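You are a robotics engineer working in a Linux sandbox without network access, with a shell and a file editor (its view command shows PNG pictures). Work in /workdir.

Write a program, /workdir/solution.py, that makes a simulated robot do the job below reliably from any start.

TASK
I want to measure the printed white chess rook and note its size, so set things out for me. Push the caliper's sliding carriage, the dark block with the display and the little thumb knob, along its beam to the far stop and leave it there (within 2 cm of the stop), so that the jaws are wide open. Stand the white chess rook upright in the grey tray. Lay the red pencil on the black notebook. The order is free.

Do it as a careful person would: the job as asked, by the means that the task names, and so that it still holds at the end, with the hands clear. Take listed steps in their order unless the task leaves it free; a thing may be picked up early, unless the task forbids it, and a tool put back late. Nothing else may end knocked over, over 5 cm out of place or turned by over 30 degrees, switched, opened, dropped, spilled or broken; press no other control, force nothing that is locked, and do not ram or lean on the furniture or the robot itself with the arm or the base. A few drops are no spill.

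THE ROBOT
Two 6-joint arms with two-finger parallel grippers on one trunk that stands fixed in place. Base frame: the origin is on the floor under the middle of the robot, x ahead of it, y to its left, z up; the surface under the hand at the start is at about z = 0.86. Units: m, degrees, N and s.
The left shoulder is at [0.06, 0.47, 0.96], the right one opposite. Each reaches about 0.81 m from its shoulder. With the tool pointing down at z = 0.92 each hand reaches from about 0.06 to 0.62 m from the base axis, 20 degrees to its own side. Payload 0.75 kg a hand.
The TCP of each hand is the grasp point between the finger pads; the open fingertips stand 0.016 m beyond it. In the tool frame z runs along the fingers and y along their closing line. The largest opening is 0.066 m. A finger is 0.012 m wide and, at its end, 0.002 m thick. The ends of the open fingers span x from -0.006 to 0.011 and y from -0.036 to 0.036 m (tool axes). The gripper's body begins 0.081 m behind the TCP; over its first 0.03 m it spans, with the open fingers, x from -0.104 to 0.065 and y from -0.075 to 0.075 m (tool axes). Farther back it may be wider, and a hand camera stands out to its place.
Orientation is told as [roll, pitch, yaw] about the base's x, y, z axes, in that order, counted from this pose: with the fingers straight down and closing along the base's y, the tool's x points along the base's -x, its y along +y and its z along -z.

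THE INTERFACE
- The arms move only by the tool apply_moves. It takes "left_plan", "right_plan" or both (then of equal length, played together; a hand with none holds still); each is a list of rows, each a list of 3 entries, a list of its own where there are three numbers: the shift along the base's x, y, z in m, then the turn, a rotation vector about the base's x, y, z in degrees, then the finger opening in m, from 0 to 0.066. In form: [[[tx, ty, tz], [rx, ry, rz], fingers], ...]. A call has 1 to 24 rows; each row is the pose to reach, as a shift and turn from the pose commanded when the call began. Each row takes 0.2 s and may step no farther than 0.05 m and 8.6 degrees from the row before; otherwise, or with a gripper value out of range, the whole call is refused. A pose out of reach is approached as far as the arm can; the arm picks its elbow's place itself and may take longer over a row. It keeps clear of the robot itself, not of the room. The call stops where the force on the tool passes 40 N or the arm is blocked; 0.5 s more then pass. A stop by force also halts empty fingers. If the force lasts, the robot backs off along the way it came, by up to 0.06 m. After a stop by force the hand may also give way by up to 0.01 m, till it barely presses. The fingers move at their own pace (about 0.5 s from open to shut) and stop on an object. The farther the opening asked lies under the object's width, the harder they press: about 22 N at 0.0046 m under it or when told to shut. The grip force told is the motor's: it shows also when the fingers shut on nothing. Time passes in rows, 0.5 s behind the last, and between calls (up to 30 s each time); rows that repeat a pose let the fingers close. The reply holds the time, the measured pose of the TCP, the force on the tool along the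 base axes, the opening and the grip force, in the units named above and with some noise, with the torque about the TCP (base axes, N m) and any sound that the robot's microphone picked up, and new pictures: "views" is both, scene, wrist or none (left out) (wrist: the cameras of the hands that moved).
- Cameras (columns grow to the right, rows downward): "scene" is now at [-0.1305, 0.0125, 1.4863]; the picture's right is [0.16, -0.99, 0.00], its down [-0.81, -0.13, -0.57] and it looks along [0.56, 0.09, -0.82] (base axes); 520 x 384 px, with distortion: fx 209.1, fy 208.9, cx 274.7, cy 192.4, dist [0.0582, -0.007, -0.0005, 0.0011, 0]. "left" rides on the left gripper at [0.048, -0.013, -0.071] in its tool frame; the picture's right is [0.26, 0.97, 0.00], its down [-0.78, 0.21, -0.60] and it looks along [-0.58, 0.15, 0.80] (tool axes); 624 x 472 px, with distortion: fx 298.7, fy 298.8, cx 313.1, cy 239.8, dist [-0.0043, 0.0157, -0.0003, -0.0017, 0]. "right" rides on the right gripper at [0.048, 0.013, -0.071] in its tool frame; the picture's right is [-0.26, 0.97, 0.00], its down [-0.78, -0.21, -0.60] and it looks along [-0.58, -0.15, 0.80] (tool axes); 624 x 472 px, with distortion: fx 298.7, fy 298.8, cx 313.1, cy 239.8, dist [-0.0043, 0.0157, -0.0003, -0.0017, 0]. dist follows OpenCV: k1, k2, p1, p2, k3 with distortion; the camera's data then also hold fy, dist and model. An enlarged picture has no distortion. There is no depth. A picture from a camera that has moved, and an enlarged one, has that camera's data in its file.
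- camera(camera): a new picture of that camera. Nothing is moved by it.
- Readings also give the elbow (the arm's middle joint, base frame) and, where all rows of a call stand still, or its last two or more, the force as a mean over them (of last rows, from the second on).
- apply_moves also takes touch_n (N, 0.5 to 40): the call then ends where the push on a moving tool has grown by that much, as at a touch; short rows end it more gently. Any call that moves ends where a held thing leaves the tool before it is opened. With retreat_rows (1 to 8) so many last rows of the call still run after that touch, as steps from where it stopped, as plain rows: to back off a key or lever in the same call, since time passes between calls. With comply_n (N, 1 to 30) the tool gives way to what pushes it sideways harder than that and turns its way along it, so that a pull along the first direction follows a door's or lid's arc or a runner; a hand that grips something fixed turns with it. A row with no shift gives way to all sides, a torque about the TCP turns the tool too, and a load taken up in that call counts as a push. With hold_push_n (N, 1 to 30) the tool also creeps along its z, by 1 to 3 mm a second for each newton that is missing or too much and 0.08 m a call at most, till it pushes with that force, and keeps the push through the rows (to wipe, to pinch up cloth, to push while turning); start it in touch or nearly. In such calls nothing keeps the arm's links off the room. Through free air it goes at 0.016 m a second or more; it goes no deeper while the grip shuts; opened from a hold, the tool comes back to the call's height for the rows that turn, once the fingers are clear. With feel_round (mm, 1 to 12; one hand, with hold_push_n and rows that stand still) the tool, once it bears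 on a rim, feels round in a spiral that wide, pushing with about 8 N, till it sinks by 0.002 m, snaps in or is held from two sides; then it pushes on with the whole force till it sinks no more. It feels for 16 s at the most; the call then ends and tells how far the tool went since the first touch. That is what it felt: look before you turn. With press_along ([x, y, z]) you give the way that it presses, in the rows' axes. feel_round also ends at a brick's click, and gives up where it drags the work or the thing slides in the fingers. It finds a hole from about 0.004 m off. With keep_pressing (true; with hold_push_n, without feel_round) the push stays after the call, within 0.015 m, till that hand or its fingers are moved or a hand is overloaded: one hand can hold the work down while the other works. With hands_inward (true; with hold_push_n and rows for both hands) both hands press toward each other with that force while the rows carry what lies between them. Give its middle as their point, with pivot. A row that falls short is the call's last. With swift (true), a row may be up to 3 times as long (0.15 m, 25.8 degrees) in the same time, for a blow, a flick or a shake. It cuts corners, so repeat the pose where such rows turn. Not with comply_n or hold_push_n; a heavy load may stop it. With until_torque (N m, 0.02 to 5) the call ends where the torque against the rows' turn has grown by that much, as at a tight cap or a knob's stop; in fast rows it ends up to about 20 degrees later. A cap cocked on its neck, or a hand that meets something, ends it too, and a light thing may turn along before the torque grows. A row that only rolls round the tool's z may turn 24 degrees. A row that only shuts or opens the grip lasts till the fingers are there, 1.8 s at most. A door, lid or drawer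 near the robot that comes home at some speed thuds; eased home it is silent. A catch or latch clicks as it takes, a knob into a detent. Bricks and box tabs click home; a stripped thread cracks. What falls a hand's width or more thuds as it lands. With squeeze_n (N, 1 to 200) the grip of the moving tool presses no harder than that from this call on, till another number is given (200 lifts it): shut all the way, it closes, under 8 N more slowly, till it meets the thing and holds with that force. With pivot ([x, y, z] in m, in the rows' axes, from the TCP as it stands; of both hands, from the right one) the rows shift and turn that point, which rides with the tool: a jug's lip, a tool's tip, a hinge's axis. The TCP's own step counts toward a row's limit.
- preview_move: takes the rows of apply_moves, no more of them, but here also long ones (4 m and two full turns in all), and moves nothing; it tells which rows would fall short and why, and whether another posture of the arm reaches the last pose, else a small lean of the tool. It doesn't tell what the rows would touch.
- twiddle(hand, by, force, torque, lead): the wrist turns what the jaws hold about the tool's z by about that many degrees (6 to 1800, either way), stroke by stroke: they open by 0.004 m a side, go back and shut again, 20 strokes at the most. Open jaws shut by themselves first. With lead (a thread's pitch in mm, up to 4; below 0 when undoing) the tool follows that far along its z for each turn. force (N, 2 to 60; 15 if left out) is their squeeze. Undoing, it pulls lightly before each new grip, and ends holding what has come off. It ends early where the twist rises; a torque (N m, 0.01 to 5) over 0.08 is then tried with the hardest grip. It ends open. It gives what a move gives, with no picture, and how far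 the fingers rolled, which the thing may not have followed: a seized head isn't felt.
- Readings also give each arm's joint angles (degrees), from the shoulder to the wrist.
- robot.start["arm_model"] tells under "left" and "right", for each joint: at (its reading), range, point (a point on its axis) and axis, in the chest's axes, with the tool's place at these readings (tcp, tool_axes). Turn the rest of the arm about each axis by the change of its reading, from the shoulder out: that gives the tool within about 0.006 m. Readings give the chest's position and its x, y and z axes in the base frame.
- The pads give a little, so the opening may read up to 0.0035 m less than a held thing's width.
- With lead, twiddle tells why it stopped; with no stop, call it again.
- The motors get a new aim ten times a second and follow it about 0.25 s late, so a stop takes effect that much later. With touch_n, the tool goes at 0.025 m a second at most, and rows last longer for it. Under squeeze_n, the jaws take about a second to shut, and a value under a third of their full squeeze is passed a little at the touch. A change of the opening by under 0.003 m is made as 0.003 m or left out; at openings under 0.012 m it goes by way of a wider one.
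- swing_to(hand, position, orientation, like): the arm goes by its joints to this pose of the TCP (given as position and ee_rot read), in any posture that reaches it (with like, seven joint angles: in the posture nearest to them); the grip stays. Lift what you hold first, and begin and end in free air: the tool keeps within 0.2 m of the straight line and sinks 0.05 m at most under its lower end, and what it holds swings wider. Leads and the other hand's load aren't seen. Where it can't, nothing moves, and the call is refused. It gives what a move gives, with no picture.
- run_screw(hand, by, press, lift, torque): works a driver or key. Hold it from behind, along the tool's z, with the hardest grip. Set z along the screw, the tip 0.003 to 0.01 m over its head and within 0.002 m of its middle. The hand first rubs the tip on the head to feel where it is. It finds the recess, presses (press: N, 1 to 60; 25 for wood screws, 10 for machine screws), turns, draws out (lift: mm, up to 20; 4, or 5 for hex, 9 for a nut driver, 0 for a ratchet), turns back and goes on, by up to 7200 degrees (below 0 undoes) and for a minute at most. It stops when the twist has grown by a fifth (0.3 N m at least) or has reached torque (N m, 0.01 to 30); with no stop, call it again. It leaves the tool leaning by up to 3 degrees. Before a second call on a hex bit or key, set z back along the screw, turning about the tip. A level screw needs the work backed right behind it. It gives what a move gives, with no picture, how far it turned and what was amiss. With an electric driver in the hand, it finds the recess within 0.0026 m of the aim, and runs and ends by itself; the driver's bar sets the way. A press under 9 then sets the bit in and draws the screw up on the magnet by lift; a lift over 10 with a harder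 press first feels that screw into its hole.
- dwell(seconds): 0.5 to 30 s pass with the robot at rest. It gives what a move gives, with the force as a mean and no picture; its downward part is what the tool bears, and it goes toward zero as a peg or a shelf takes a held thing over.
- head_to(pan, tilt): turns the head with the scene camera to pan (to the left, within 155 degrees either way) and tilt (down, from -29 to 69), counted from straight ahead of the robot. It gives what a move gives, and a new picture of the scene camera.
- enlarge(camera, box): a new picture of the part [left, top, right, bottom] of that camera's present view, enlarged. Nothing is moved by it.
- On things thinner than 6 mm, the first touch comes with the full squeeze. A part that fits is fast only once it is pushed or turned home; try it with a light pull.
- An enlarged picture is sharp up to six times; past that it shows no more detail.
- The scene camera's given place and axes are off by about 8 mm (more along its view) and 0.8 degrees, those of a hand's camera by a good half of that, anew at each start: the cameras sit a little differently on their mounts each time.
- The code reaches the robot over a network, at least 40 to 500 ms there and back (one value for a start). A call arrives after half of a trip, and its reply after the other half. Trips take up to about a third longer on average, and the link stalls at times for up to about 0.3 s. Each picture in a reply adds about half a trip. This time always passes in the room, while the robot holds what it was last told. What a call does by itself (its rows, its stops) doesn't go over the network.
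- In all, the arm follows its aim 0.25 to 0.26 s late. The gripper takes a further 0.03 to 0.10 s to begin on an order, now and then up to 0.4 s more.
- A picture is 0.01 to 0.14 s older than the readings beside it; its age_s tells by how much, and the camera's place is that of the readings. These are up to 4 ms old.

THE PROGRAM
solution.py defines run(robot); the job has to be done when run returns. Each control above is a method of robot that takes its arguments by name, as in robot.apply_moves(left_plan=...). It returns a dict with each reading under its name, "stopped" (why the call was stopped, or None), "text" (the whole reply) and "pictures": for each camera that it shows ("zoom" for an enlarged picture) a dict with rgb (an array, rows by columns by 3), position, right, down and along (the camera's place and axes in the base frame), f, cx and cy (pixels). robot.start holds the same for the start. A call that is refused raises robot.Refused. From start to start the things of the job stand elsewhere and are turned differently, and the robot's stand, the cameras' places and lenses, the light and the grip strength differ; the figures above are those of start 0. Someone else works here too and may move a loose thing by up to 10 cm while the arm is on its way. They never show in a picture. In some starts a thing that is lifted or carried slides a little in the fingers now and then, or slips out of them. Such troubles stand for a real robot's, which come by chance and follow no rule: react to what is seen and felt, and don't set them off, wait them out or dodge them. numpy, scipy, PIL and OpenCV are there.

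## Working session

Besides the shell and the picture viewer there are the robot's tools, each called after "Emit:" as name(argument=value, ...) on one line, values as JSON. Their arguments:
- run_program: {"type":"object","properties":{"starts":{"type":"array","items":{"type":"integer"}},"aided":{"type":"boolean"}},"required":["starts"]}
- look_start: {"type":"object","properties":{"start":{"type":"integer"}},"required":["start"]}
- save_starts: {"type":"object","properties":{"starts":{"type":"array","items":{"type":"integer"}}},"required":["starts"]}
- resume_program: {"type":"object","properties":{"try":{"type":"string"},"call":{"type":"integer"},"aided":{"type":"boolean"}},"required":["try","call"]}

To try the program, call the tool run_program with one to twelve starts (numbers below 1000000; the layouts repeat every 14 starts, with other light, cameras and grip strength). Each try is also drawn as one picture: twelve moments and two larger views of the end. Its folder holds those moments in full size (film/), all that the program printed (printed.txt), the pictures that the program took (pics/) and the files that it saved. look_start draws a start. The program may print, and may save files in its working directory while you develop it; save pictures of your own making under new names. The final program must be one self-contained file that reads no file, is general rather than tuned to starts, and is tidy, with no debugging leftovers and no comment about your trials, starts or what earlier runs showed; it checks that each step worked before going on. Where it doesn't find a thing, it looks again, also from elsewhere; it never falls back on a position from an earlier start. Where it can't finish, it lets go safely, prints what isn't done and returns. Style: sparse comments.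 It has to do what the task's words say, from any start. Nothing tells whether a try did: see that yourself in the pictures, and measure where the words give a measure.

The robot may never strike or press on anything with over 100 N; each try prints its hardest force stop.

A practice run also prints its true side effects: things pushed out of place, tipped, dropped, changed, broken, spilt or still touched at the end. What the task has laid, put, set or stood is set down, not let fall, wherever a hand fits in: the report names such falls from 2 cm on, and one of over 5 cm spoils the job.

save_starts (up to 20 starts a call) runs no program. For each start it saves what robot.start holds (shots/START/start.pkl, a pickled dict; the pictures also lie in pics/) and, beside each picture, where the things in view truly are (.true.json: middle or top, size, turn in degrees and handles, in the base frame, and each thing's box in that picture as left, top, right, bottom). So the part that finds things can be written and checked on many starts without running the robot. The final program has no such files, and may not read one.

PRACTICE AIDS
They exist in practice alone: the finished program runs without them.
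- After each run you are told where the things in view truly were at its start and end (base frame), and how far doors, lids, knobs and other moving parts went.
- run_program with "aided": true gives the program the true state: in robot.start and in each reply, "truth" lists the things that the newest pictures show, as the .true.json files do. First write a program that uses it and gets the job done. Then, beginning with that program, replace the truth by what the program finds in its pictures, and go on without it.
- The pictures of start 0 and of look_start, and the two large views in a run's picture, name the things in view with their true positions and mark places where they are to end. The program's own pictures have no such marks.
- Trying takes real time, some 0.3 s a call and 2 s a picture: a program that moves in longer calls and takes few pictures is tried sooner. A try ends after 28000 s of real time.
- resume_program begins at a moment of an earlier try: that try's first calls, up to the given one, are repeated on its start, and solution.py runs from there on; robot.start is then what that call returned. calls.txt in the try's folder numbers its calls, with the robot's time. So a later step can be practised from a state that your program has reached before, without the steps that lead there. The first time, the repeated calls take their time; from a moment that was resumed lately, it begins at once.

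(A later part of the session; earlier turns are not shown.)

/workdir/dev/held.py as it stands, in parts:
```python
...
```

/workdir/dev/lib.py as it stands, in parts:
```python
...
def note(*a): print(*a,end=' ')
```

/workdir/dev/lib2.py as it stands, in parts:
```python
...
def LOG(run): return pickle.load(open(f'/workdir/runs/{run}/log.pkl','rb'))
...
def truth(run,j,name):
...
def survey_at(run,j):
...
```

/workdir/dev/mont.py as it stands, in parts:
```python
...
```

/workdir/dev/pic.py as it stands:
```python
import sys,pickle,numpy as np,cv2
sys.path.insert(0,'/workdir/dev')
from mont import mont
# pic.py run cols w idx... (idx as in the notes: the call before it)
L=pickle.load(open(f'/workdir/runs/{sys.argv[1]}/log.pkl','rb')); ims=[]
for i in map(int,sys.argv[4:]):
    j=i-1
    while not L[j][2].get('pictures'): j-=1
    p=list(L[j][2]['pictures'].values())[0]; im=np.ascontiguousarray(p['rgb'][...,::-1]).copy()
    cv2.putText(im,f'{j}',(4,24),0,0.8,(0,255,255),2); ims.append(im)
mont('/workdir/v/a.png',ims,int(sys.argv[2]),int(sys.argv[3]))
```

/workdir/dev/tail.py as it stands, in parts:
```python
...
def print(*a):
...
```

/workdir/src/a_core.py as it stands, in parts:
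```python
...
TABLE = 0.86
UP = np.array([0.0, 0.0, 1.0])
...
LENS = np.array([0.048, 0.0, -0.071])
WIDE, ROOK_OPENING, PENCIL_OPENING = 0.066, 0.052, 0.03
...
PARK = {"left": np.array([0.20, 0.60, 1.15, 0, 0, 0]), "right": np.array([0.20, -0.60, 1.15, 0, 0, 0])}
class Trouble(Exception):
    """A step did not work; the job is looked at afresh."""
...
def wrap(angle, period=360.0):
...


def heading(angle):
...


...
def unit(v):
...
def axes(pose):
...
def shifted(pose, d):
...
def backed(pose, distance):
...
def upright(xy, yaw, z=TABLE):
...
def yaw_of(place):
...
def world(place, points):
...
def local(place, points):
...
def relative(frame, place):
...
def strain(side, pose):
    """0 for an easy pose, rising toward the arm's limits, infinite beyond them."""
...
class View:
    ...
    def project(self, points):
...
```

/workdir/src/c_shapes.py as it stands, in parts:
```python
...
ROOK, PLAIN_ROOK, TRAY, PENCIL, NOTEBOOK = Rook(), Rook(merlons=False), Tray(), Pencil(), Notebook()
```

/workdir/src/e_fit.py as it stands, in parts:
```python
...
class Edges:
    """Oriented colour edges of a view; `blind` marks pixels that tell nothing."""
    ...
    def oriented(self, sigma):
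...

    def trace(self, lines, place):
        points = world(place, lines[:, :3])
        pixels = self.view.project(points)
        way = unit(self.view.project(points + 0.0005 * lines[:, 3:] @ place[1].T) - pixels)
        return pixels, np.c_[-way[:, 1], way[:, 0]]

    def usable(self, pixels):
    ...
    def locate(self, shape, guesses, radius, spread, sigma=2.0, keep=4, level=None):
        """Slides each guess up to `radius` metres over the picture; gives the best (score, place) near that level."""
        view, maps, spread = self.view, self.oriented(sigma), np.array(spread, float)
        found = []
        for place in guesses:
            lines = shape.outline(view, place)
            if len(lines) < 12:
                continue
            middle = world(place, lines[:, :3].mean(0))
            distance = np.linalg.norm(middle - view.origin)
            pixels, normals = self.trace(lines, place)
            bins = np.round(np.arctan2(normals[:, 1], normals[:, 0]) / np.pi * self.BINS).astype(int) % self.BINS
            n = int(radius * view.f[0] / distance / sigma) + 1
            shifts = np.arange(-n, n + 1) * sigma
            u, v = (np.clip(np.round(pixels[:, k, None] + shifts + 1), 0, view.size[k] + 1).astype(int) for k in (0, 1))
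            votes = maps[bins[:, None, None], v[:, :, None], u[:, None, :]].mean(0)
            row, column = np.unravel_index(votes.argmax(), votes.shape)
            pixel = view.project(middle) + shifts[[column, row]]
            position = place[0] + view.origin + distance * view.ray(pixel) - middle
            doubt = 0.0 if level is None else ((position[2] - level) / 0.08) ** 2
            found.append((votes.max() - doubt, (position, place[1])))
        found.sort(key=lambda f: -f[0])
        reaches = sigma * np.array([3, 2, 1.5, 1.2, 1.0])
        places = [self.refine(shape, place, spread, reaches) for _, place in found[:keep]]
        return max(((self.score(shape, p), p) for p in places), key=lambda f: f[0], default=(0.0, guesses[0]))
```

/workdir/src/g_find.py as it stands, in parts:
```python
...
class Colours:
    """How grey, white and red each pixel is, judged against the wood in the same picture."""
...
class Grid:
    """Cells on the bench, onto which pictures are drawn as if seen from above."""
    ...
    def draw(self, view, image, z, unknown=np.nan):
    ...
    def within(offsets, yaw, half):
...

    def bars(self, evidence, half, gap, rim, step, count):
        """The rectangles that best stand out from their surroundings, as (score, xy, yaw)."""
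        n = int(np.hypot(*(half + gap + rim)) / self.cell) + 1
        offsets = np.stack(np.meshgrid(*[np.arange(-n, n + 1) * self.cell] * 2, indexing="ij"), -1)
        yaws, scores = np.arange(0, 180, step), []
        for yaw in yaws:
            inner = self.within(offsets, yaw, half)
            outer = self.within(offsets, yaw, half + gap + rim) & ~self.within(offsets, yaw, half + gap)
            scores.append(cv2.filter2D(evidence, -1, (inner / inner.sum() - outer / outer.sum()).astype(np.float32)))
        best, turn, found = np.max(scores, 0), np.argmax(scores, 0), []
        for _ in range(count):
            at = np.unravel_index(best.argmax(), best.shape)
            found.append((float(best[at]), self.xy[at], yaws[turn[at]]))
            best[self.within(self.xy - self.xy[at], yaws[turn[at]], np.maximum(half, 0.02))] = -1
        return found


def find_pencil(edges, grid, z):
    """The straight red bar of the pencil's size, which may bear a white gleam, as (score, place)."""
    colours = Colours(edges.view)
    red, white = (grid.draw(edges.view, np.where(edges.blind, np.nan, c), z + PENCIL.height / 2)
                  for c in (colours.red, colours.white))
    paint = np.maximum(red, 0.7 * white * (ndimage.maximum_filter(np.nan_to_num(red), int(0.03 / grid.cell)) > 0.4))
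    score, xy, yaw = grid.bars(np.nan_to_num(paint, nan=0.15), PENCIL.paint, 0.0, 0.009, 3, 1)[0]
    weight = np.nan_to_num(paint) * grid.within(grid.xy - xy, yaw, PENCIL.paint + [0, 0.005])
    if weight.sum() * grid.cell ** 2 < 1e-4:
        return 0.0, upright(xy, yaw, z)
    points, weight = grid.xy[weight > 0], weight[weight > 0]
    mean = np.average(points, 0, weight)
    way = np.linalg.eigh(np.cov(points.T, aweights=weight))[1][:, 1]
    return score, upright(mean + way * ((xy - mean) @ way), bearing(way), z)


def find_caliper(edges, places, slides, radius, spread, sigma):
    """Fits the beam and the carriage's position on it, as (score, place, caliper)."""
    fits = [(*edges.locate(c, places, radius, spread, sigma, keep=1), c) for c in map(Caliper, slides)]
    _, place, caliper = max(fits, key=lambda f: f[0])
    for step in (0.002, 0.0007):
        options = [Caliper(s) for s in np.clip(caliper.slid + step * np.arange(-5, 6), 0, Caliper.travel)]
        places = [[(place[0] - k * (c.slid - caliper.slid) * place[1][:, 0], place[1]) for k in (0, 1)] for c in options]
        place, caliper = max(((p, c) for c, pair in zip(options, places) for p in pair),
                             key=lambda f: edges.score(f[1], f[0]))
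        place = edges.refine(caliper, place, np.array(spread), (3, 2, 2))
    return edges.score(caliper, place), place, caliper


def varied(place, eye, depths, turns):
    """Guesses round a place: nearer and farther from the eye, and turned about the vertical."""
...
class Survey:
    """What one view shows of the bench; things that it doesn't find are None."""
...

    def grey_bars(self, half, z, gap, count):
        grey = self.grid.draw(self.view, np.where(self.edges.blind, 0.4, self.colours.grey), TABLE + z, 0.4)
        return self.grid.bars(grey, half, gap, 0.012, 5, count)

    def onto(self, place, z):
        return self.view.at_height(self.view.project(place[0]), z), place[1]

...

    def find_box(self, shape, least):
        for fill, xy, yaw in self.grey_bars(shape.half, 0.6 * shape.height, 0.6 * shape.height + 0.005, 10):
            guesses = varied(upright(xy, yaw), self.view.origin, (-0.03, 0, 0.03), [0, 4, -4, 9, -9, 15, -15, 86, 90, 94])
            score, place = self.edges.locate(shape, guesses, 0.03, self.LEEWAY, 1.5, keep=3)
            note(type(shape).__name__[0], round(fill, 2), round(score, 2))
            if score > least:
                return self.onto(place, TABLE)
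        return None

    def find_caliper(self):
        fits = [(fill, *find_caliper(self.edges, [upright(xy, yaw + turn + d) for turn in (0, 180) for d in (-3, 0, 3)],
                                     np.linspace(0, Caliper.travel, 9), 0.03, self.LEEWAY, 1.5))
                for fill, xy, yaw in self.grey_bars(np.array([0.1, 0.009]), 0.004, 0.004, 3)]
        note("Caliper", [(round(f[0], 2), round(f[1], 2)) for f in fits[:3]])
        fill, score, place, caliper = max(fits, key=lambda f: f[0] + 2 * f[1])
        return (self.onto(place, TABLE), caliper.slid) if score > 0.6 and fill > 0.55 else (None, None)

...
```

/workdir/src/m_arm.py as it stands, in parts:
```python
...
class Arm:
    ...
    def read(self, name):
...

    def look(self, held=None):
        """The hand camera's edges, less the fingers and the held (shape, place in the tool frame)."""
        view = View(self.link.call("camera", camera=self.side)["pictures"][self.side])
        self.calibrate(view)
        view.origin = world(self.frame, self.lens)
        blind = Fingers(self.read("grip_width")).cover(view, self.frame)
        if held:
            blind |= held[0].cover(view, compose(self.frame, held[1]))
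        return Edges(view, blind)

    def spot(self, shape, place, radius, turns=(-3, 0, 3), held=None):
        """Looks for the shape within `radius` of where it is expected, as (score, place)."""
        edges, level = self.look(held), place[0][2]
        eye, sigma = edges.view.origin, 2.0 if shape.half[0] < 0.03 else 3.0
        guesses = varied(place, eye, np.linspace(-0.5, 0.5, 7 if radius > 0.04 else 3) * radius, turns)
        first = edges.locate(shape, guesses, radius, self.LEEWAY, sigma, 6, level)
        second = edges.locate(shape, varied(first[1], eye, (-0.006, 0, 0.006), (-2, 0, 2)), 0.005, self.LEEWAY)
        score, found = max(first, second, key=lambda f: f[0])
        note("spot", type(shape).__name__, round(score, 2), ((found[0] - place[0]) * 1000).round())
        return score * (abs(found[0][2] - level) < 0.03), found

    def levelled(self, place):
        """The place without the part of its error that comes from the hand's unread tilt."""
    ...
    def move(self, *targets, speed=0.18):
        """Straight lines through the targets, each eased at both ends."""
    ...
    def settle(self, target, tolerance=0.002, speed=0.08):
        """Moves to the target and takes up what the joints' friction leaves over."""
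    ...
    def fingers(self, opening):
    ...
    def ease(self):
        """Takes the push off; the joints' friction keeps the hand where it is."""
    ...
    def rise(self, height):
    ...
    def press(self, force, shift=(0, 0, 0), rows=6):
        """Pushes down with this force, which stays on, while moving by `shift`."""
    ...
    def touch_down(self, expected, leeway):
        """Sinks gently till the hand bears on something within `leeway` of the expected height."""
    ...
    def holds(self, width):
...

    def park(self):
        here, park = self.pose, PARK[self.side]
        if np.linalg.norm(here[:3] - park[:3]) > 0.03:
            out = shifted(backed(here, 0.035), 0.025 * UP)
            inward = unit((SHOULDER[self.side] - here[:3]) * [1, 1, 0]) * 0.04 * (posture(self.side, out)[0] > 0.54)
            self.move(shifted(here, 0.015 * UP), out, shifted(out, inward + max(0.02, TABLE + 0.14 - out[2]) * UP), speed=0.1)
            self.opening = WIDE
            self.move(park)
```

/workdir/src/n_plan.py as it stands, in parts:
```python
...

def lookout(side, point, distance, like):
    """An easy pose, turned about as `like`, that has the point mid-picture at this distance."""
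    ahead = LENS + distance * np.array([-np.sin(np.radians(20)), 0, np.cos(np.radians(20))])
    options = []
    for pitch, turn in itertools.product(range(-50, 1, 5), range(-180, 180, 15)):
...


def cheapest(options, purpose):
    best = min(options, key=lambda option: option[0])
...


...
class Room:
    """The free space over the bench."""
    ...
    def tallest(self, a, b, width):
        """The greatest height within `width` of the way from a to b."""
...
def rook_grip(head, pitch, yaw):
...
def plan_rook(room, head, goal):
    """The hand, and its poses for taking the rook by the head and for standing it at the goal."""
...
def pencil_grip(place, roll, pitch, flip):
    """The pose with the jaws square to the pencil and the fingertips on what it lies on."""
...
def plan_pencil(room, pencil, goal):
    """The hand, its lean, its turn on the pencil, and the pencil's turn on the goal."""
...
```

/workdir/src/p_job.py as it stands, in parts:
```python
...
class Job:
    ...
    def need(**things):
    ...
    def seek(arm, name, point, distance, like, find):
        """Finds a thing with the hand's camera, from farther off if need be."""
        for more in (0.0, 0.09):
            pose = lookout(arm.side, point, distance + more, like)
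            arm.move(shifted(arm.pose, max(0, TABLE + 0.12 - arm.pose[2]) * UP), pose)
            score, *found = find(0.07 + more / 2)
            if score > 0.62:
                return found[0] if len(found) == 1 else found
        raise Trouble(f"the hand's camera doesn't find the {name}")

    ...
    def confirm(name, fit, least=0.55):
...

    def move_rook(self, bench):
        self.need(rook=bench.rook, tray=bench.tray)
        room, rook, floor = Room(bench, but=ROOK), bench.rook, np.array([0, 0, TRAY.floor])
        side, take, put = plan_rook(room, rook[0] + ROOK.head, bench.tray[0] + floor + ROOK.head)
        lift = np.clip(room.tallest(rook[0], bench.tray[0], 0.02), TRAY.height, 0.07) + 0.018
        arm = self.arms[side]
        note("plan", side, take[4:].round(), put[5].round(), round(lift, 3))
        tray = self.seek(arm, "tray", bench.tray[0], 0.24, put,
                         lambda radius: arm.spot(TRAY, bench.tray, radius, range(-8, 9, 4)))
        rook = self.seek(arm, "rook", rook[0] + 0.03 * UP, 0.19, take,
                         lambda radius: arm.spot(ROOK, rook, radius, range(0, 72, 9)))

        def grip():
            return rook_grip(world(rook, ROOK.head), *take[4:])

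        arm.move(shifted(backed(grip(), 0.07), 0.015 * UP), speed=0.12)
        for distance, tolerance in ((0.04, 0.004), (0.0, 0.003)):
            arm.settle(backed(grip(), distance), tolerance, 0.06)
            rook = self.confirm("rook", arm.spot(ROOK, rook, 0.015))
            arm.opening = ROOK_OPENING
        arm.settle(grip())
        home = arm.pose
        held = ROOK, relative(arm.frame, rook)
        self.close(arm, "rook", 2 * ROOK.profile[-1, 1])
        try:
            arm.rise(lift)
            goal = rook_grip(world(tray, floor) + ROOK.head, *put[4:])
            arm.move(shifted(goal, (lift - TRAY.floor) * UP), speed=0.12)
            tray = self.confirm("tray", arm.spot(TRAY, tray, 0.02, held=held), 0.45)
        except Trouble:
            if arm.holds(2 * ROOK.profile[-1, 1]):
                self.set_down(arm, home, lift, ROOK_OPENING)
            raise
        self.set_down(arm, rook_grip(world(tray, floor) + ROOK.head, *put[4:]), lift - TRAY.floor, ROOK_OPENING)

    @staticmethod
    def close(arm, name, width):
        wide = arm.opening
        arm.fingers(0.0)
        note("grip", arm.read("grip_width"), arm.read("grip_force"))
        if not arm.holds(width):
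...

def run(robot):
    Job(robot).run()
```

View /workdir/v/a.png

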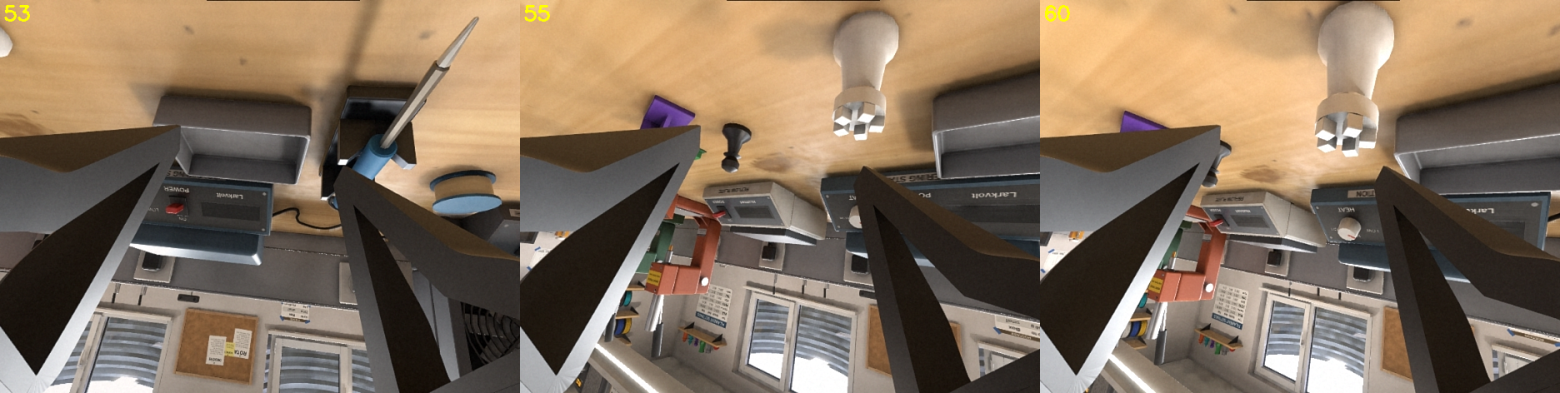

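```bash
cd /workdir && cat dev/t10.py | head -40; python3 - <<'E'
s=open('/workdir/src/g_find.py').read()
old=s[s.index("    def find_box(self, shape, least):"):s.index("    def find_caliper(self):")]
new='''    def rims(self, shape, count):
        """The grey rectangles of the shape's size with the clearest four edges, as (score, xy, yaw)."""
        grid, z, yaws = self.grid, TABLE + shape.height, np.arange(0, 180, 5)
        points = np.dstack([grid.xy, np.full(grid.xy.shape[:2], z)])
        pixels, maps, lines = self.view.project(points), self.edges.oriented(1.5), {}
        u, v = np.moveaxis(np.clip(np.round(pixels + 1), 0, self.view.size + 1).astype(int), -1, 0)
        for yaw in yaws:
            way = self.view.project(points + 0.001 * heading(yaw)) - pixels
            lines[yaw] = maps[Edges.bins(np.stack([-way[..., 1], way[..., 0]], -1)), v, u]
        grey, offsets, scores = grid.draw(self.view, self.colours.grey, z, 0.0), grid.offsets(shape.half), []
        for yaw in yaws:
            score = 0.1 + grid.mean(grey, grid.within(offsets, yaw, shape.half))
            for turn in range(4):
                length, distance = np.roll(shape.half, turn)
                side = grid.within(offsets - distance * heading(yaw + 90 * turn + 90)[:2], yaw + 90 * turn, (length, 0.002))
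                score = score * (0.1 + grid.mean(lines[(yaw + 90 * turn) % 180], side))
            scores.append(score)
        return grid.peaks(scores, yaws, (0.02, 0.02), count)

    def find_box(self, shape, least):
        for first, xy, yaw in self.rims(shape, 6):
            guesses = varied(upright(xy, yaw), self.view.origin, (-0.03, 0, 0.03), [0, 3, -3])
            score, place = self.edges.locate(shape, guesses, 0.012, self.LEEWAY, 1.5, keep=3)
            note(type(shape).__name__[0], round(first, 2), round(score, 2))
            if score > least:
                return self.onto(place, TABLE)
        return None

'''
s=s.replace(old,new)
old=s[s.index("    def bars(self, evidence"):s.index("def find_pencil(")]
new='''    def offsets(self, half):
        n = int(np.hypot(*half) / self.cell) + 2
        return np.stack(np.meshgrid(*[np.arange(-n, n + 1) * self.cell] * 2, indexing="ij"), -1)

    @staticmethod
    def mean(layer, window):
        return cv2.filter2D(layer, -1, (window / window.sum()).astype(np.float32))

    def peaks(self, scores, yaws, apart, count):
        """The best (score, xy, yaw) in layers of scores, one layer a yaw."""
        best, turn, found = np.max(scores, 0), np.argmax(scores, 0), []
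        for _ in range(count):
            at = np.unravel_index(best.argmax(), best.shape)
            found.append((float(best[at]), self.xy[at], yaws[turn[at]]))
            best[self.within(self.xy - self.xy[at], yaws[turn[at]], apart)] = -1
        return found

    def bars(self, evidence, half, gap, rim, step, count):
        """The rectangles that best stand out from their surroundings, as (score, xy, yaw)."""
        offsets, yaws, scores = self.offsets(half + gap + rim), np.arange(0, 180, step), []
        for yaw in yaws:
            outer = self.within(offsets, yaw, half + gap + rim) & ~self.within(offsets, yaw, half + gap)
            scores.append(self.mean(evidence, self.within(offsets, yaw, half)) - self.mean(evidence, outer))
        return self.peaks(scores, yaws, np.maximum(half, 0.02), count)


'''
s=s.replace(old,new)
old=s[s.index("    def grey_bars("):s.index("    def onto(")]
s=s.replace(old,"")
s=s.replace('''        fits = [(fill, *find_caliper(''','''        grey = self.grid.draw(self.view, np.where(self.edges.blind, 0.4, self.colours.grey), TABLE + 0.004, 0.4)
        fits = [(fill, *find_caliper(''')
s=s.replace("self.grey_bars(np.array([0.1, 0.009]), 0.004, 0.004, 3)]","self.grid.bars(grey, np.array([0.1, 0.009]), 0.004, 0.012, 5, 3)]")
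s=s.replace('''def find_caliper(edges, places''','''def centre_pencil(edges, place):
    """The place shifted along the pencil to fit the end of its paint that is nearer the camera, if in sight."""
    way = np.sign(local(place, edges.view.origin)[0])
    along = way * np.arange(PENCIL.paint[0] - 0.045, PENCIL.paint[0] + 0.04, 0.001)
    pixels = edges.view.project(world(place, [(x, y, PENCIL.height / 2) for x in along for y in (-0.003, 0, 0.003)]))
    u, v = np.clip(np.round(pixels), 0, edges.view.size - 1).astype(int).T
    red = np.where(edges.usable(pixels), Colours(edges.view).red[v, u], np.nan).reshape(-1, 3).max(1)
    drops = np.nan_to_num([red[k - 16:k].mean() - red[k:k + 6].mean() for k in range(16, len(red) - 6)])
    note("end", round(drops.max(), 2), round(along[16 + drops.argmax()] - way * PENCIL.paint[0], 3))
    if drops.max() < 0.4:
        return None
    return world(place, [along[16 + drops.argmax()] - way * PENCIL.paint[0], 0, 0]), place[1]


def find_caliper(edges, places''')
open('/workdir/src/g_find.py','w').write(s)
s=open('/workdir/src/e_fit.py').read()
s=s.replace('''            bins = np.round(np.arctan2(normals[:, 1], normals[:, 0]) / np.pi * self.BINS).astype(int) % self.BINS
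''','')
s=s.replace("votes = maps[bins[:, None, None]","votes = maps[self.bins(normals)[:, None, None]")
s=s.replace('''    def trace(self''','''    @classmethod
    def bins(cls, normals):
        return np.round(np.arctan2(normals[..., 1], normals[..., 0]) / np.pi * cls.BINS).astype(int) % cls.BINS

    def trace(self''')
open('/workdir/src/e_fit.py','w').write(s)
E
cat > dev/t22.py <<'E'
from lib2 import *
import lib
runs=sorted(r[5:] for r in glob.glob('runs/00[89]_*'))
for run in runs:
    L=LOG(run); js=[i for i,l in enumerate(L) if l[0]=='head_to']
    for j in (js[0],js[-1]):
        t=time.time(); S=Survey(*survey_at(run,j))
        print(run,j,round(time.time()-t,1),[None if p is None else ((p[0][:2]-truth(run,j,n)['centre'][:2])*1000).round().astype(int).tolist() for p,n in((S.tray,'parts tray'),(S.notebook,'notebook'))])
E
python3 dev/t22.py | sed 's/Caliper \[[^]]*\]//'
```

```text
from lib import *
rows=[]
for run in RUNS:
    T,P=pics(run); t0=time.time(); print(run[4:],end=' '); v=mosaic([p for t,k,p,r,s in P if t=='survey'])
    Z=Edges(View([p for t,k,p,r,s in P if t=='zoom chess rook'][0]))
    S=Survey(Edges(v,v.rgb.max(-1)==0,1.0),lambda p:Z)
    def err(n,pl): return 'NONE' if pl is None else f"{((pl[0][:2]-T[n]['centre'][:2])*1000).round().astype(int)}"
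    print('\n    ',err('notebook',S.notebook),err('parts tray',S.tray),err('caliper',S.caliper),S.slid and round(S.slid,3),err('pencil',S.pencil),err('chess rook',S.rook),round(time.time()-t0,1))
    g=S.grid; rows.append(np.hstack([np.dstack([g.draw(v,v.rgb[...,k],TABLE,0) for k in (2,1,0)]),cv2.applyColorMap((S.relief()*2550).astype(np.uint8),cv2.COLORMAP_TURBO)])[::-1,::-1].astype(np.uint8))
cv2.imwrite('v/a.png',np.vstack([np.hstack([rows[i],rows[j]]) for i,j in((0,1),(3,7),(9,13))]))
N 0.69 0.89 T 0.7 0.88  Rook 0.48 0.77 008_start0 5 9.3 [[18, -6], [21, -9]]
N 0.55 0.87 T 0.55 0.79  Rook 0.54 0.82 008_start0 116 10.1 [[18, -6], [22, -9]]
N 0.69 0.74 T 0.59 0.82  Rook 0.48 0.77 009_start1 5 11.7 [[-3, 9], [-4, 6]]
N 0.63 0.74 T 0.64 0.83  Rook 0.55 0.83 009_start1 111 10.3 [[-3, 9], [-4, 6]]
N 0.63 0.76 T 0.7 0.87  Rook 0.45 0.78 009_start13 5 12.2 [[2, 1], [2, 0]]
N 0.59 0.75 T 0.7 0.85  Rook 0.47 0.8 009_start13 128 12.0 [[2, 1], [2, 0]]
N 0.76 0.88 T 0.6 0.86  Rook 0.53 0.49 Rook 0.48 0.75 009_start2 5 15.3 [[0, 2], [-10, 1]]
N 0.47 0.87 T 0.55 0.82  Rook 0.52 0.47 Rook 0.46 0.76 009_start2 147 14.5 [[0, 2], [-8, 2]]
N 0.74 0.83 T 0.77 0.86  Rook 0.49 0.78 009_start6 5 14.0 [[-9, 3], [-11, -9]]
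N 0.71 0.84 T 0.78 0.85  Rook 0.5 0.78 009_start6 121 14.0 [[-9, 3], [-11, -8]]
N 0.5 0.76 T 0.49 0.86  Rook 0.6 0.8 009_start8 5 13.5 [[-19, 17], [-19, 5]]
N 0.5 0.75 T 0.49 0.85  Rook 0.55 0.78 009_start8 206 15.1 [[-19, 17], [-19, 5]]
```

```bash
cd /workdir && python3 - <<'E'
s=open('/workdir/src/n_plan.py').read()
old=s[s.index("def lookout("):s.index("def cheapest(")]
new='''def facing(angles, point, distance, sight):
    """The pose with these angles whose camera has the point at this distance along `sight` (tool axes)."""
    pose = np.r_[point, angles]
    return shifted(pose, -axes(pose) @ (LENS + distance * unit(np.array(sight))))


def lookout(side, point, distance, like, lowest=0.1, aside=False):
    """An easy pose, turned about as `like`, that has the point in view, beside what the hand holds if `aside`."""
    sight = (-0.36, aside * (-0.4 if side == "left" else 0.4), 1)
    options = []
    for pitch, turn, more in itertools.product(range(-50, 1, 5), range(-180, 180, 15), np.arange(0, 0.1, 0.015)):
        pose = facing((0, pitch, like[5] + turn), point, distance + more, sight)
        if pose[2] > TABLE + lowest:
            options.append((strain(side, pose) + ((pitch - np.clip(like[4], -35, 0)) / 30) ** 2 + (turn / 90) ** 2
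                            + (more / 0.06) ** 2, pose))
    return cheapest(options, "a look")[1]


'''
s=s.replace(old,new)
open('/workdir/src/n_plan.py','w').write(s)

s=open('/workdir/src/m_arm.py').read()
s=s.replace('''    def look(self, held=None):''','''    def look(self, held=None, unseen=0.12):''')
s=s.replace("        return Edges(view, blind)\n","        return Edges(view, blind, unseen)\n")
s=s.replace('''        edges, level = self.look(held), place[0][2]
        eye, sigma = edges.view.origin, 2.0 if shape.half[0] < 0.03 else 3.0
''','''        small = shape.half[0] < 0.03
        edges, level = self.look(held, 0.6 if small else 0.12), place[0][2]
        eye, sigma = edges.view.origin, 2.0 if small else 3.0
''')
s=s.replace("7 if radius > 0.04 else 3","7 if radius > 0.025 else 3")
s=s.replace('''    def park(self):
        here, park = self.pose, PARK[self.side]
''','''    def let_go(self):
        """Lowers whatever is still in the fingers till it bears on something, and opens them."""
        if self.opening == 0 and self.read("grip_width") > 0.003:
            for _ in range(20):
                before = self.pose[2]
                self.press(5)
                if before - self.pose[2] < 0.0012:
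                    break
            self.ease()
            self.fingers(min(WIDE, self.read("grip_width") + 0.02))

    def park(self):
        self.let_go()
        here, park = self.pose, PARK[self.side]
''')
open('/workdir/src/m_arm.py','w').write(s)

s=open('/workdir/src/p_job.py').read()
s=s.replace('''        for more in (0.0, 0.09):
            pose = lookout(arm.side, point, distance + more, like)
            arm.move(shifted(arm.pose, max(0, TABLE + 0.12 - arm.pose[2]) * UP), pose)
            score, *found = find(0.07 + more / 2)
            if score > 0.62:
''','''        for more, turn in ((0.0, 0), (0.04, 45), (0.02, -45)):
            pose = lookout(arm.side, point, distance + more, like + [0, 0, 0, 0, abs(turn) / 3, turn])
            arm.move(shifted(arm.pose, max(0, TABLE + 0.12 - arm.pose[2]) * UP), pose)
            score, *found = find(0.07)
            if score > 0.58:
''')
s=s.replace("from farther off if need be","from other sides if need be")
old=s[s.index("    def move_rook("):s.index("def run(robot)")]
new='''    def move_rook(self, bench):
        self.need(rook=bench.rook, tray=bench.tray)
        room, rook, floor = Room(bench, but=ROOK), bench.rook, np.array([0, 0, TRAY.floor])
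        side, take, put = plan_rook(room, rook[0] + ROOK.head, bench.tray[0] + floor + ROOK.head)
        via = lookout(side, bench.tray[0], 0.19, put, aside=True)
        lift = np.clip(max(room.tallest(p, via[:3], 0.025) for p in (rook[0], bench.tray[0])), TRAY.height, 0.065) + 0.018
        arm = self.arms[side]
        note("plan", side, take[4:].round(), put[5].round(), round(lift, 3))
        tray = self.seek(arm, "tray", bench.tray[0], 0.24, put,
                         lambda radius: arm.spot(TRAY, bench.tray, radius, range(-8, 9, 4)))
        rook = self.seek(arm, "rook", rook[0] + 0.03 * UP, 0.18, take,
                         lambda radius: arm.spot(ROOK, rook, radius, range(0, 72, 9)))

        def grip():
            return rook_grip(world(rook, ROOK.head), *take[4:])

        arm.move(shifted(backed(grip(), 0.07), 0.015 * UP), speed=0.12)
        for distance, tolerance, radius in ((0.04, 0.004, 0.03), (0.0, 0.003, 0.015)):
            arm.settle(backed(grip(), distance), tolerance, 0.06)
            rook = self.confirm("rook", arm.spot(ROOK, rook, radius, range(-12, 13, 6)), 0.5)
            arm.opening = ROOK_OPENING
        arm.settle(grip())
        held = ROOK, relative(arm.frame, rook)

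        def approach():
            arm.move(lookout(side, tray[0], 0.19, put, ROOK.head[2] + lift, aside=True), speed=0.12)
            seen = self.confirm("tray", arm.spot(TRAY, tray, 0.03, held=held))
            return rook_grip(world(seen, floor) + ROOK.head, *put[4:]), lift - TRAY.floor

        self.carry(arm, "rook", 2 * ROOK.profile[-1, 1], ROOK_OPENING, lift, approach)

    def carry(self, arm, name, width, opening, lift, approach):
        """Grips and lifts the thing and sets it down where `approach` says, or else back where it was."""
        home, wide = arm.pose, arm.opening
        arm.fingers(0.0)
        note("grip", arm.read("grip_width"), arm.read("grip_force"))
        if not arm.holds(width):
            arm.fingers(wide)
            raise Trouble(f"the fingers missed the {name}")
        try:
            arm.rise(lift)
            self.set_down(arm, *approach(), opening)
        except Trouble:
            if arm.holds(width):
                arm.rise(max(0, home[2] + lift - arm.pose[2]))
                self.set_down(arm, home, lift, opening)
            raise

    @staticmethod
    def set_down(arm, pose, lift, opening):
        arm.move(shifted(pose, lift * UP), speed=0.12)
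        arm.settle(shifted(pose, 0.6 * lift * UP), 0.005, 0.06)
        arm.settle(shifted(pose, 0.012 * UP), 0.004, 0.06)
        arm.touch_down(pose[2], 0.018)
        note("release", arm.read("grip_width"))
        arm.ease()
        arm.fingers(opening)

    # ------------------------------------------------------------ the pencil

    def move_pencil(self, bench):
        self.need(pencil=bench.pencil, notebook=bench.notebook)
        room, pencil, cover = Room(bench), bench.pencil, np.array([0, 0, NOTEBOOK.height])

        def top(notebook):
            return world(notebook, cover), notebook[1]

        side, lean, flip, turn = plan_pencil(room, pencil, top(bench.notebook))
        lift = np.clip(room.tallest(pencil[0], bench.notebook[0], 0.095), 0.025, 0.06) + 0.03
        arm = self.arms[side]
        note("plan", side, lean, flip, turn, round(lift, 3))

        def fit(radius, ends=True):
            edges = arm.look()
            score, found = find_pencil(edges, Grid(pencil[0] - radius - 0.1, pencil[0] + radius + 0.1, 0.0015), pencil[0][2])
            found = upright(found[0], yaw_of(pencil) + wrap(yaw_of(found) - yaw_of(pencil), 180), found[0][2])
            abreast = world(found, local(found, pencil[0]) * [1, 0, 0]), found[1]
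            note("pencil", round(score, 2), ((found[0] - pencil[0]) * 1000).round())
            return score, (centre_pencil(edges, found) or found) if ends else abreast

        def grip(height=0.0):
            return shifted(pencil_grip(pencil, *lean, flip), height * UP)

        def follow(seen):
            if np.linalg.norm(seen[0] - pencil[0]) > 0.035 or abs(wrap(yaw_of(seen) - yaw_of(pencil))) > 12:
                raise Trouble("the pencil has moved")
            return seen

        notebook = self.seek(arm, "notebook", bench.notebook[0], 0.33, pencil_grip(bench.notebook, *lean, turn),
                             lambda radius: arm.spot(NOTEBOOK, bench.notebook, radius, range(-8, 9, 4)))
        notebook = arm.levelled(notebook)
        pencil = self.seek(arm, "pencil", pencil[0], 0.24, grip(), fit)
        end = world(pencil, np.sign(pencil[1][:, 0] @ axes(grip())[:, 0]) * PENCIL.paint[0] * np.array([1, 0, 0]))
        arm.move(facing(grip()[3:], end, 0.155, (-0.25, 0, 1)))
        pencil = follow(self.confirm("pencil", fit(0.02)))
        arm.opening = PENCIL_OPENING
        arm.move(grip(0.06), speed=0.1)
        arm.settle(grip(0.025), 0.004)
        pencil = follow(self.confirm("pencil", fit(0.02, ends=False)))
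        arm.settle(grip(0.014))
        arm.touch_down(grip()[2], 0.018)
        held = PENCIL, relative(arm.frame, (pencil[0] + (arm.pose[2] - grip()[2]) * UP, pencil[1]))

        def approach():
            height = lift - NOTEBOOK.height
            arm.move(shifted(pencil_grip(top(notebook), *lean, turn), height * UP), speed=0.14)
            seen = self.confirm("notebook", arm.spot(NOTEBOOK, notebook, 0.02, held=held), 0.4)
            return pencil_grip(top(((notebook[0] + seen[0]) / 2, seen[1])), *lean, turn), height

        self.carry(arm, "pencil", 0.0075, 0.02, lift, approach)


'''
s=s.replace(old,new)
open('/workdir/src/p_job.py','w').write(s)
E
dev/build.sh dev
```

```text
1224 solution.py
```

Emit:
run_program(starts=[8,13,2,3,4,5], aided=true)

```text
start 8: the program ran to its end; ended at 259 s after 129 calls; force stops 0; side effects: none; picture: runs/010_start8/film.png
truly, at the start (base frame, m): caliper slider middle [0.323, -0.309, 0.868], slid to 0.0 (shut 0.0, open 0.12); chess rook middle [0.457, -0.238, 0.884], turned 104.0 degrees; parts tray top [0.594, 0.004, 0.864], turned -44.0 degrees; pencil middle [0.439, 0.011, 0.864], turned 113.0 degrees; notebook middle [0.34, 0.382, 0.866], turned -135.0 degrees; caliper middle [0.34, -0.245, 0.862], turned 90.0 degrees; corner bracket middle [0.515, -0.23, 0.88], turned 106.0 degrees; chess pawn middle [0.565, -0.185, 0.882], turned -55.0 degrees; tinned lamp board middle [0.565, -0.3, 0.866], turned -86.0 degrees; pasted sensor board middle [0.565, -0.4, 0.866], turned -96.0 degrees; bearing drawer middle [0.394, -0.155, 0.715], slid to 0.0 (shut 0.0, open 0.336); orange case lid middle [0.565, -0.5, 0.871], turned -96.0 degrees; parts tray middle [0.594, 0.004, 0.874],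 turned -44.0 degrees; reflow plate power switch middle [0.712, -0.367, 0.913], turned to -0.0 degrees (shut 0.0, open 44.0); soldering station heat dial middle [0.722, -0.106, 0.913], turned to 0.0 degrees (shut 0.0, open 120.0); soldering iron middle [0.591, 0.15, 0.899], turned -90.0 degrees
truly, at the end (base frame, m): caliper slider middle [0.324, -0.183, 0.868], slid to 0.12 (shut 0.0, open 0.12); chess rook middle [0.585, 0.003, 0.888], turned 163.0 degrees; parts tray top [0.594, 0.004, 0.864], turned -44.0 degrees; pencil middle [0.346, 0.385, 0.877], turned 161.0 degrees; notebook middle [0.341, 0.385, 0.866], turned -135.0 degrees; mug middle [0.35, -0.732, 0.907], turned 90.0 degrees; screw cup middle [0.545, 0.53, 0.89], turned 90.0 degrees
truly, parts that move: caliper slider slides from 0 (shut) to 120 (open) mm: 0 at the start, 0 to 120 on the way, 120 at the end; bearing drawer slides from 0 (shut) to 336 (open) mm: 0 at the start, 0 to 0 on the way, 0 at the end; reflow plate power switch turns from 0 (shut) to 44 (open) degrees: -0 at the start, -0 to -0 on the way, -0 at the end; soldering station heat dial turns from 0 (shut) to 120 (open) degrees: 0 at the start, 0 to 0 on the way, 0 at the end; soldering station power switch turns from 0 (shut) to 44 (open) degrees: -0 at the start, -0 to -0 on the way, -0 at the end; pulley drawer slides from 0 (shut) to 336 (open) mm: 0 at the start, 0 to 0 on the way, 0 at the end; hand tool drawer slides from 0 (shut) to 336 (open) mm: 0 at the start, 0 to 0 on the way, 0 at the end
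All done.

start 13: the program ran to its end; ended at 270 s after 117 calls; force stops 0; side effects: none; picture: runs/010_start13/film.png
truly, at the start (base frame, m): caliper slider middle [0.323, -0.209, 0.868], slid to 0.0 (shut 0.0, open 0.12); chess rook middle [0.534, -0.009, 0.884], turned 137.0 degrees; parts tray top [0.629, 0.144, 0.864], turned 88.0 degrees; pencil middle [0.263, 0.072, 0.864], turned 85.0 degrees; notebook middle [0.377, 0.368, 0.866], turned -86.0 degrees; caliper middle [0.34, -0.145, 0.862], turned 90.0 degrees; corner bracket middle [0.515, -0.13, 0.88], turned 106.0 degrees; chess pawn middle [0.565, -0.085, 0.882], turned -55.0 degrees; soldering iron middle [0.591, 0.25, 0.899], turned -90.0 degrees; bearing drawer middle [0.394, -0.055, 0.715], slid to 0.0 (shut 0.0, open 0.336); parts tray middle [0.629, 0.144, 0.874], turned 88.0 degrees; soldering iron rest middle [0.625, 0.25, 0.883], turned -90.0 degrees; tinned lamp board middle [0.565, -0.2, 0.866], turned -86.0 degrees; kit cup middle [0.545, 0.42, 0.888], turned 90.0 degrees; pasted sensor board middle [0.565, -0.3, 0.866], turned -96.0 degrees; soldering station power switch middle [0.716, 0.058, 0.913], turned to -0.0 degrees (shut 0.0, open 44.0)
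truly, at the end (base frame, m): caliper slider middle [0.325, -0.084, 0.868], slid to 0.12 (shut 0.0, open 0.12); chess rook middle [0.638, 0.131, 0.888], turned -178.0 degrees; parts tray top [0.629, 0.144, 0.864], turned 88.0 degrees; pencil middle [0.375, 0.366, 0.877], turned 159.0 degrees; notebook middle [0.377, 0.368, 0.866], turned -86.0 degrees; mug middle [0.35, -0.632, 0.907], turned 90.0 degrees; screw cup middle [0.545, 0.63, 0.89], turned 90.0 degrees; nut cup middle [0.545, 0.53, 0.89], turned 90.0 degrees
truly, parts that move: caliper slider slides from 0 (shut) to 120 (open) mm: 0 at the start, 0 to 120 on the way, 120 at the end; bearing drawer slides from 0 (shut) to 336 (open) mm: 0 at the start, 0 to 0 on the way, 0 at the end; soldering station power switch turns from 0 (shut) to 44 (open) degrees: -0 at the start, -0 to -0 on the way, -0 at the end; reflow plate power switch turns from 0 (shut) to 44 (open) degrees: -0 at the start, -0 to -0 on the way, -0 at the end; pulley drawer slides from 0 (shut) to 336 (open) mm: 0 at the start, 0 to 0 on the way, 0 at the end; soldering station heat dial turns from 0 (shut) to 120 (open) degrees: 0 at the start, 0 to 0 on the way, 0 at the end; hand tool drawer slides from 0 (shut) to 336 (open) mm: 0 at the start, 0 to 0 on the way, 0 at the end
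All done.

start 2: the program ran to its end; ended at 324 s after 180 calls; force stops 0; side effects: bench rook tipped; picture: runs/010_start2/film.png
truly, at the start (base frame, m): caliper slider middle [0.373, -0.259, 0.868], slid to 0.0 (shut 0.0, open 0.12); chess rook middle [0.519, -0.071, 0.884], turned -147.0 degrees; parts tray top [0.636, 0.074, 0.864], turned 158.0 degrees; pencil middle [0.429, 0.05, 0.864], turned 76.0 degrees; notebook middle [0.408, 0.282, 0.866], turned 114.0 degrees; caliper middle [0.39, -0.195, 0.862], turned 90.0 degrees; corner bracket middle [0.565, -0.18, 0.88], turned 106.0 degrees; chess pawn middle [0.615, -0.135, 0.882], turned -55.0 degrees; tinned lamp board middle [0.615, -0.25, 0.866], turned -86.0 degrees; bearing drawer middle [0.444, -0.105, 0.715], slid to 0.0 (shut 0.0, open 0.336); pasted sensor board middle [0.615, -0.35, 0.866], turned -96.0 degrees; parts tray middle [0.636, 0.074, 0.874], turned 158.0 degrees
truly, at the end (base frame, m): caliper slider middle [0.372, -0.134, 0.868], slid to 0.12 (shut 0.0, open 0.12); chess rook middle [0.66, 0.058, 0.879], turned -33.0 degrees; parts tray top [0.63, 0.069, 0.864], turned 157.0 degrees; pencil middle [0.392, 0.274, 0.877], turned 177.0 degrees; notebook middle [0.408, 0.279, 0.866], turned 114.0 degrees; mug middle [0.4, -0.682, 0.907], turned 90.0 degrees
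truly, parts that move: caliper slider slides from 0 (shut) to 120 (open) mm: 0 at the start, 0 to 120 on the way, 120 at the end; bearing drawer slides from 0 (shut) to 336 (open) mm: 0 at the start, 0 to 0 on the way, 0 at the end; reflow plate power switch turns from 0 (shut) to 44 (open) degrees: -0 at the start, -0 to -0 on the way, -0 at the end; pulley drawer slides from 0 (shut) to 336 (open) mm: 0 at the start, 0 to 0 on the way, 0 at the end; nozzle drawer slides from 0 (shut) to 336 (open) mm: 0 at the start, 0 to 0 on the way, 0 at the end; soldering station heat dial turns from 0 (shut) to 120 (open) degrees: 0 at the start, 0 to 0 on the way, 0 at the end; soldering station power switch turns from 0 (shut) to 44 (open) degrees: -0 at the start, -0 to -0 on the way, -0 at the end; fume extractor power switch turns from 0 (shut) to 44 (open) degrees: -0 at the start, -0 to -0 on the way, -0 at the end
Looking again: the rook is not in sight.
Looking again: the rook is not in sight.
Looking again: the rook is not in sight.
Looking again: the rook is not in sight.
Looking again: the rook is not in sight.
Not done: the rook does not stand in the tray.

start 3: the program ran to its end; ended at 275 s after 125 calls; force stops 0; side effects: none; picture: runs/010_start3/film.png
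truly, at the start (base frame, m): caliper slider middle [0.323, -0.209, 0.868], slid to 0.0 (shut 0.0, open 0.12); chess rook middle [0.441, 0.013, 0.884], turned -116.0 degrees; parts tray top [0.502, 0.135, 0.864], turned 109.0 degrees; pencil middle [0.248, 0.061, 0.864], turned -105.0 degrees; notebook middle [0.358, 0.422, 0.866], turned -4.0 degrees; caliper middle [0.34, -0.145, 0.862], turned 90.0 degrees; parts tray middle [0.502, 0.135, 0.874], turned 109.0 degrees; corner bracket middle [0.515, -0.13, 0.88], turned 106.0 degrees; soldering iron middle [0.591, 0.25, 0.899], turned -90.0 degrees; kit cup middle [0.545, 0.42, 0.888], turned 90.0 degrees; soldering iron rest middle [0.625, 0.25, 0.883], turned -90.0 degrees; chess pawn middle [0.565, -0.085, 0.882], turned -55.0 degrees; bearing drawer middle [0.394, -0.055, 0.715], slid to 0.0 (shut 0.0, open 0.336); tinned lamp board middle [0.565, -0.2, 0.866], turned -86.0 degrees; nut cup middle [0.545, 0.53, 0.89], turned 90.0 degrees; hand tool drawer middle [0.394, 0.435, 0.715], slid to 0.0 (shut 0.0, open 0.336)
truly, at the end (base frame, m): caliper slider middle [0.328, -0.082, 0.868], slid to 0.12 (shut 0.0, open 0.12); chess rook middle [0.504, 0.127, 0.888], turned -123.0 degrees; parts tray top [0.502, 0.135, 0.864], turned 109.0 degrees; pencil middle [0.358, 0.427, 0.877], turned -69.0 degrees; notebook middle [0.358, 0.422, 0.866], turned -4.0 degrees; mug middle [0.35, -0.632, 0.907], turned 90.0 degrees; screw cup middle [0.545, 0.63, 0.89], turned 90.0 degrees; nut cup middle [0.545, 0.53, 0.89], turned 90.0 degrees
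truly, parts that move: caliper slider slides from 0 (shut) to 120 (open) mm: 0 at the start, 0 to 120 on the way, 120 at the end; bearing drawer slides from 0 (shut) to 336 (open) mm: 0 at the start, 0 to 0 on the way, 0 at the end; hand tool drawer slides from 0 (shut) to 336 (open) mm: 0 at the start, 0 to 0 on the way, 0 at the end; reflow plate power switch turns from 0 (shut) to 44 (open) degrees: -0 at the start, -0 to -0 on the way, -0 at the end; pulley drawer slides from 0 (shut) to 336 (open) mm: 0 at the start, 0 to 0 on the way, 0 at the end; soldering station heat dial turns from 0 (shut) to 120 (open) degrees: 0 at the start, 0 to 0 on the way, 0 at the end; soldering station power switch turns from 0 (shut) to 44 (open) degrees: -0 at the start, -0 to -0 on the way, -0 at the end
All done.

start 4: the program ran to its end; ended at 229 s after 118 calls; force stops 0; side effects: none; picture: runs/010_start4/film.png
truly, at the start (base frame, m): caliper slider middle [0.323, -0.209, 0.868], slid to 0.0 (shut 0.0, open 0.12); chess rook middle [0.457, -0.068, 0.884], turned 163.0 degrees; parts tray top [0.434, 0.061, 0.864], turned -106.0 degrees; pencil middle [0.439, 0.184, 0.864], turned 170.0 degrees; notebook middle [0.384, 0.457, 0.866], turned 4.0 degrees; caliper middle [0.34, -0.145, 0.862], turned 90.0 degrees; parts tray middle [0.434, 0.061, 0.874], turned -106.0 degrees; corner bracket middle [0.515, -0.13, 0.88], turned 106.0 degrees; chess pawn middle [0.565, -0.085, 0.882], turned -55.0 degrees; bearing drawer middle [0.394, -0.055, 0.715], slid to 0.0 (shut 0.0, open 0.336); tinned lamp board middle [0.565, -0.2, 0.866], turned -86.0 degrees; soldering iron middle [0.591, 0.25, 0.899], turned -90.0 degrees; soldering iron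 rest middle [0.625, 0.25, 0.883], turned -90.0 degrees; kit cup middle [0.545, 0.42, 0.888], turned 90.0 degrees; pasted sensor board middle [0.565, -0.3, 0.866], turned -96.0 degrees
truly, at the end (base frame, m): caliper slider middle [0.325, -0.085, 0.868], slid to 0.12 (shut 0.0, open 0.12); chess rook middle [0.435, 0.062, 0.888], turned -178.0 degrees; parts tray top [0.434, 0.061, 0.864], turned -106.0 degrees; pencil middle [0.39, 0.457, 0.877], turned 119.0 degrees; notebook middle [0.384, 0.457, 0.866], turned 4.0 degrees; mug middle [0.35, -0.632, 0.907], turned 90.0 degrees; screw cup middle [0.545, 0.63, 0.89], turned 90.0 degrees; nut cup middle [0.545, 0.53, 0.89], turned 90.0 degrees
truly, parts that move: caliper slider slides from 0 (shut) to 120 (open) mm: 0 at the start, 0 to 120 on the way, 120 at the end; bearing drawer slides from 0 (shut) to 336 (open) mm: 0 at the start, 0 to 0 on the way, 0 at the end; reflow plate power switch turns from 0 (shut) to 44 (open) degrees: -0 at the start, -0 to -0 on the way, -0 at the end; pulley drawer slides from 0 (shut) to 336 (open) mm: 0 at the start, 0 to 0 on the way, 0 at the end; soldering station heat dial turns from 0 (shut) to 120 (open) degrees: 0 at the start, 0 to 0 on the way, 0 at the end; soldering station power switch turns from 0 (shut) to 44 (open) degrees: -0 at the start, -0 to -0 on the way, -0 at the end; hand tool drawer slides from 0 (shut) to 336 (open) mm: 0 at the start, 0 to 0 on the way, 0 at the end; fume extractor power switch turns from 0 (shut) to 44 (open) degrees: -0 at the start, -0 to -0 on the way, -0 at the end
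All done.

start 5: the program ran to its end; ended at 281 s after 123 calls; force stops 0; side effects: none; picture: runs/010_start5/film.png
truly, at the start (base frame, m): caliper slider middle [0.323, -0.209, 0.868], slid to 0.0 (shut 0.0, open 0.12); chess rook middle [0.407, -0.031, 0.884], turned -48.0 degrees; parts tray top [0.582, 0.075, 0.864], turned -99.0 degrees; pencil middle [0.423, 0.145, 0.864], turned -63.0 degrees; notebook middle [0.379, 0.492, 0.866], turned 176.0 degrees; caliper middle [0.34, -0.145, 0.862], turned 90.0 degrees; corner bracket middle [0.515, -0.13, 0.88], turned 106.0 degrees; kit cup middle [0.545, 0.42, 0.888], turned 90.0 degrees; soldering iron middle [0.591, 0.25, 0.899], turned -90.0 degrees; chess pawn middle [0.565, -0.085, 0.882], turned -55.0 degrees; soldering iron rest middle [0.625, 0.25, 0.883], turned -90.0 degrees; parts tray middle [0.582, 0.075, 0.874], turned -99.0 degrees; bearing drawer middle [0.394, -0.055, 0.715], slid to 0.0 (shut 0.0, open 0.336); tinned lamp board middle [0.565, -0.2, 0.866], turned -86.0 degrees; nut cup middle [0.545, 0.53, 0.89], turned 90.0 degrees; hand tool drawer middle [0.394, 0.435, 0.715], slid to 0.0 (shut 0.0, open 0.336)
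truly, at the end (base frame, m): caliper slider middle [0.326, -0.084, 0.868], slid to 0.12 (shut 0.0, open 0.12); chess rook middle [0.594, 0.07, 0.888], turned -47.0 degrees; parts tray top [0.584, 0.074, 0.864], turned -99.0 degrees; pencil middle [0.371, 0.498, 0.877], turned 61.0 degrees; notebook middle [0.379, 0.492, 0.866], turned 176.0 degrees; mug middle [0.35, -0.632, 0.907], turned 90.0 degrees; screw cup middle [0.545, 0.63, 0.89], turned 90.0 degrees; nut cup middle [0.545, 0.53, 0.89], turned 90.0 degrees
truly, parts that move: caliper slider slides from 0 (shut) to 120 (open) mm: 0 at the start, 0 to 120 on the way, 120 at the end; bearing drawer slides from 0 (shut) to 336 (open) mm: 0 at the start, 0 to 0 on the way, 0 at the end; hand tool drawer slides from 0 (shut) to 336 (open) mm: 0 at the start, 0 to 0 on the way, 0 at the end; reflow plate power switch turns from 0 (shut) to 44 (open) degrees: -0 at the start, -0 to -0 on the way, -0 at the end; pulley drawer slides from 0 (shut) to 336 (open) mm: 0 at the start, 0 to 0 on the way, 0 at the end; soldering station heat dial turns from 0 (shut) to 120 (open) degrees: 0 at the start, 0 to 0 on the way, 0 at the end; soldering station power switch turns from 0 (shut) to 44 (open) degrees: -0 at the start, -0 to -0 on the way, -0 at the end; fume extractor fan turns from 0 (shut) to 360 (open) degrees: 0 at the start, 0 to 0 on the way, 0 at the end
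All done.
```

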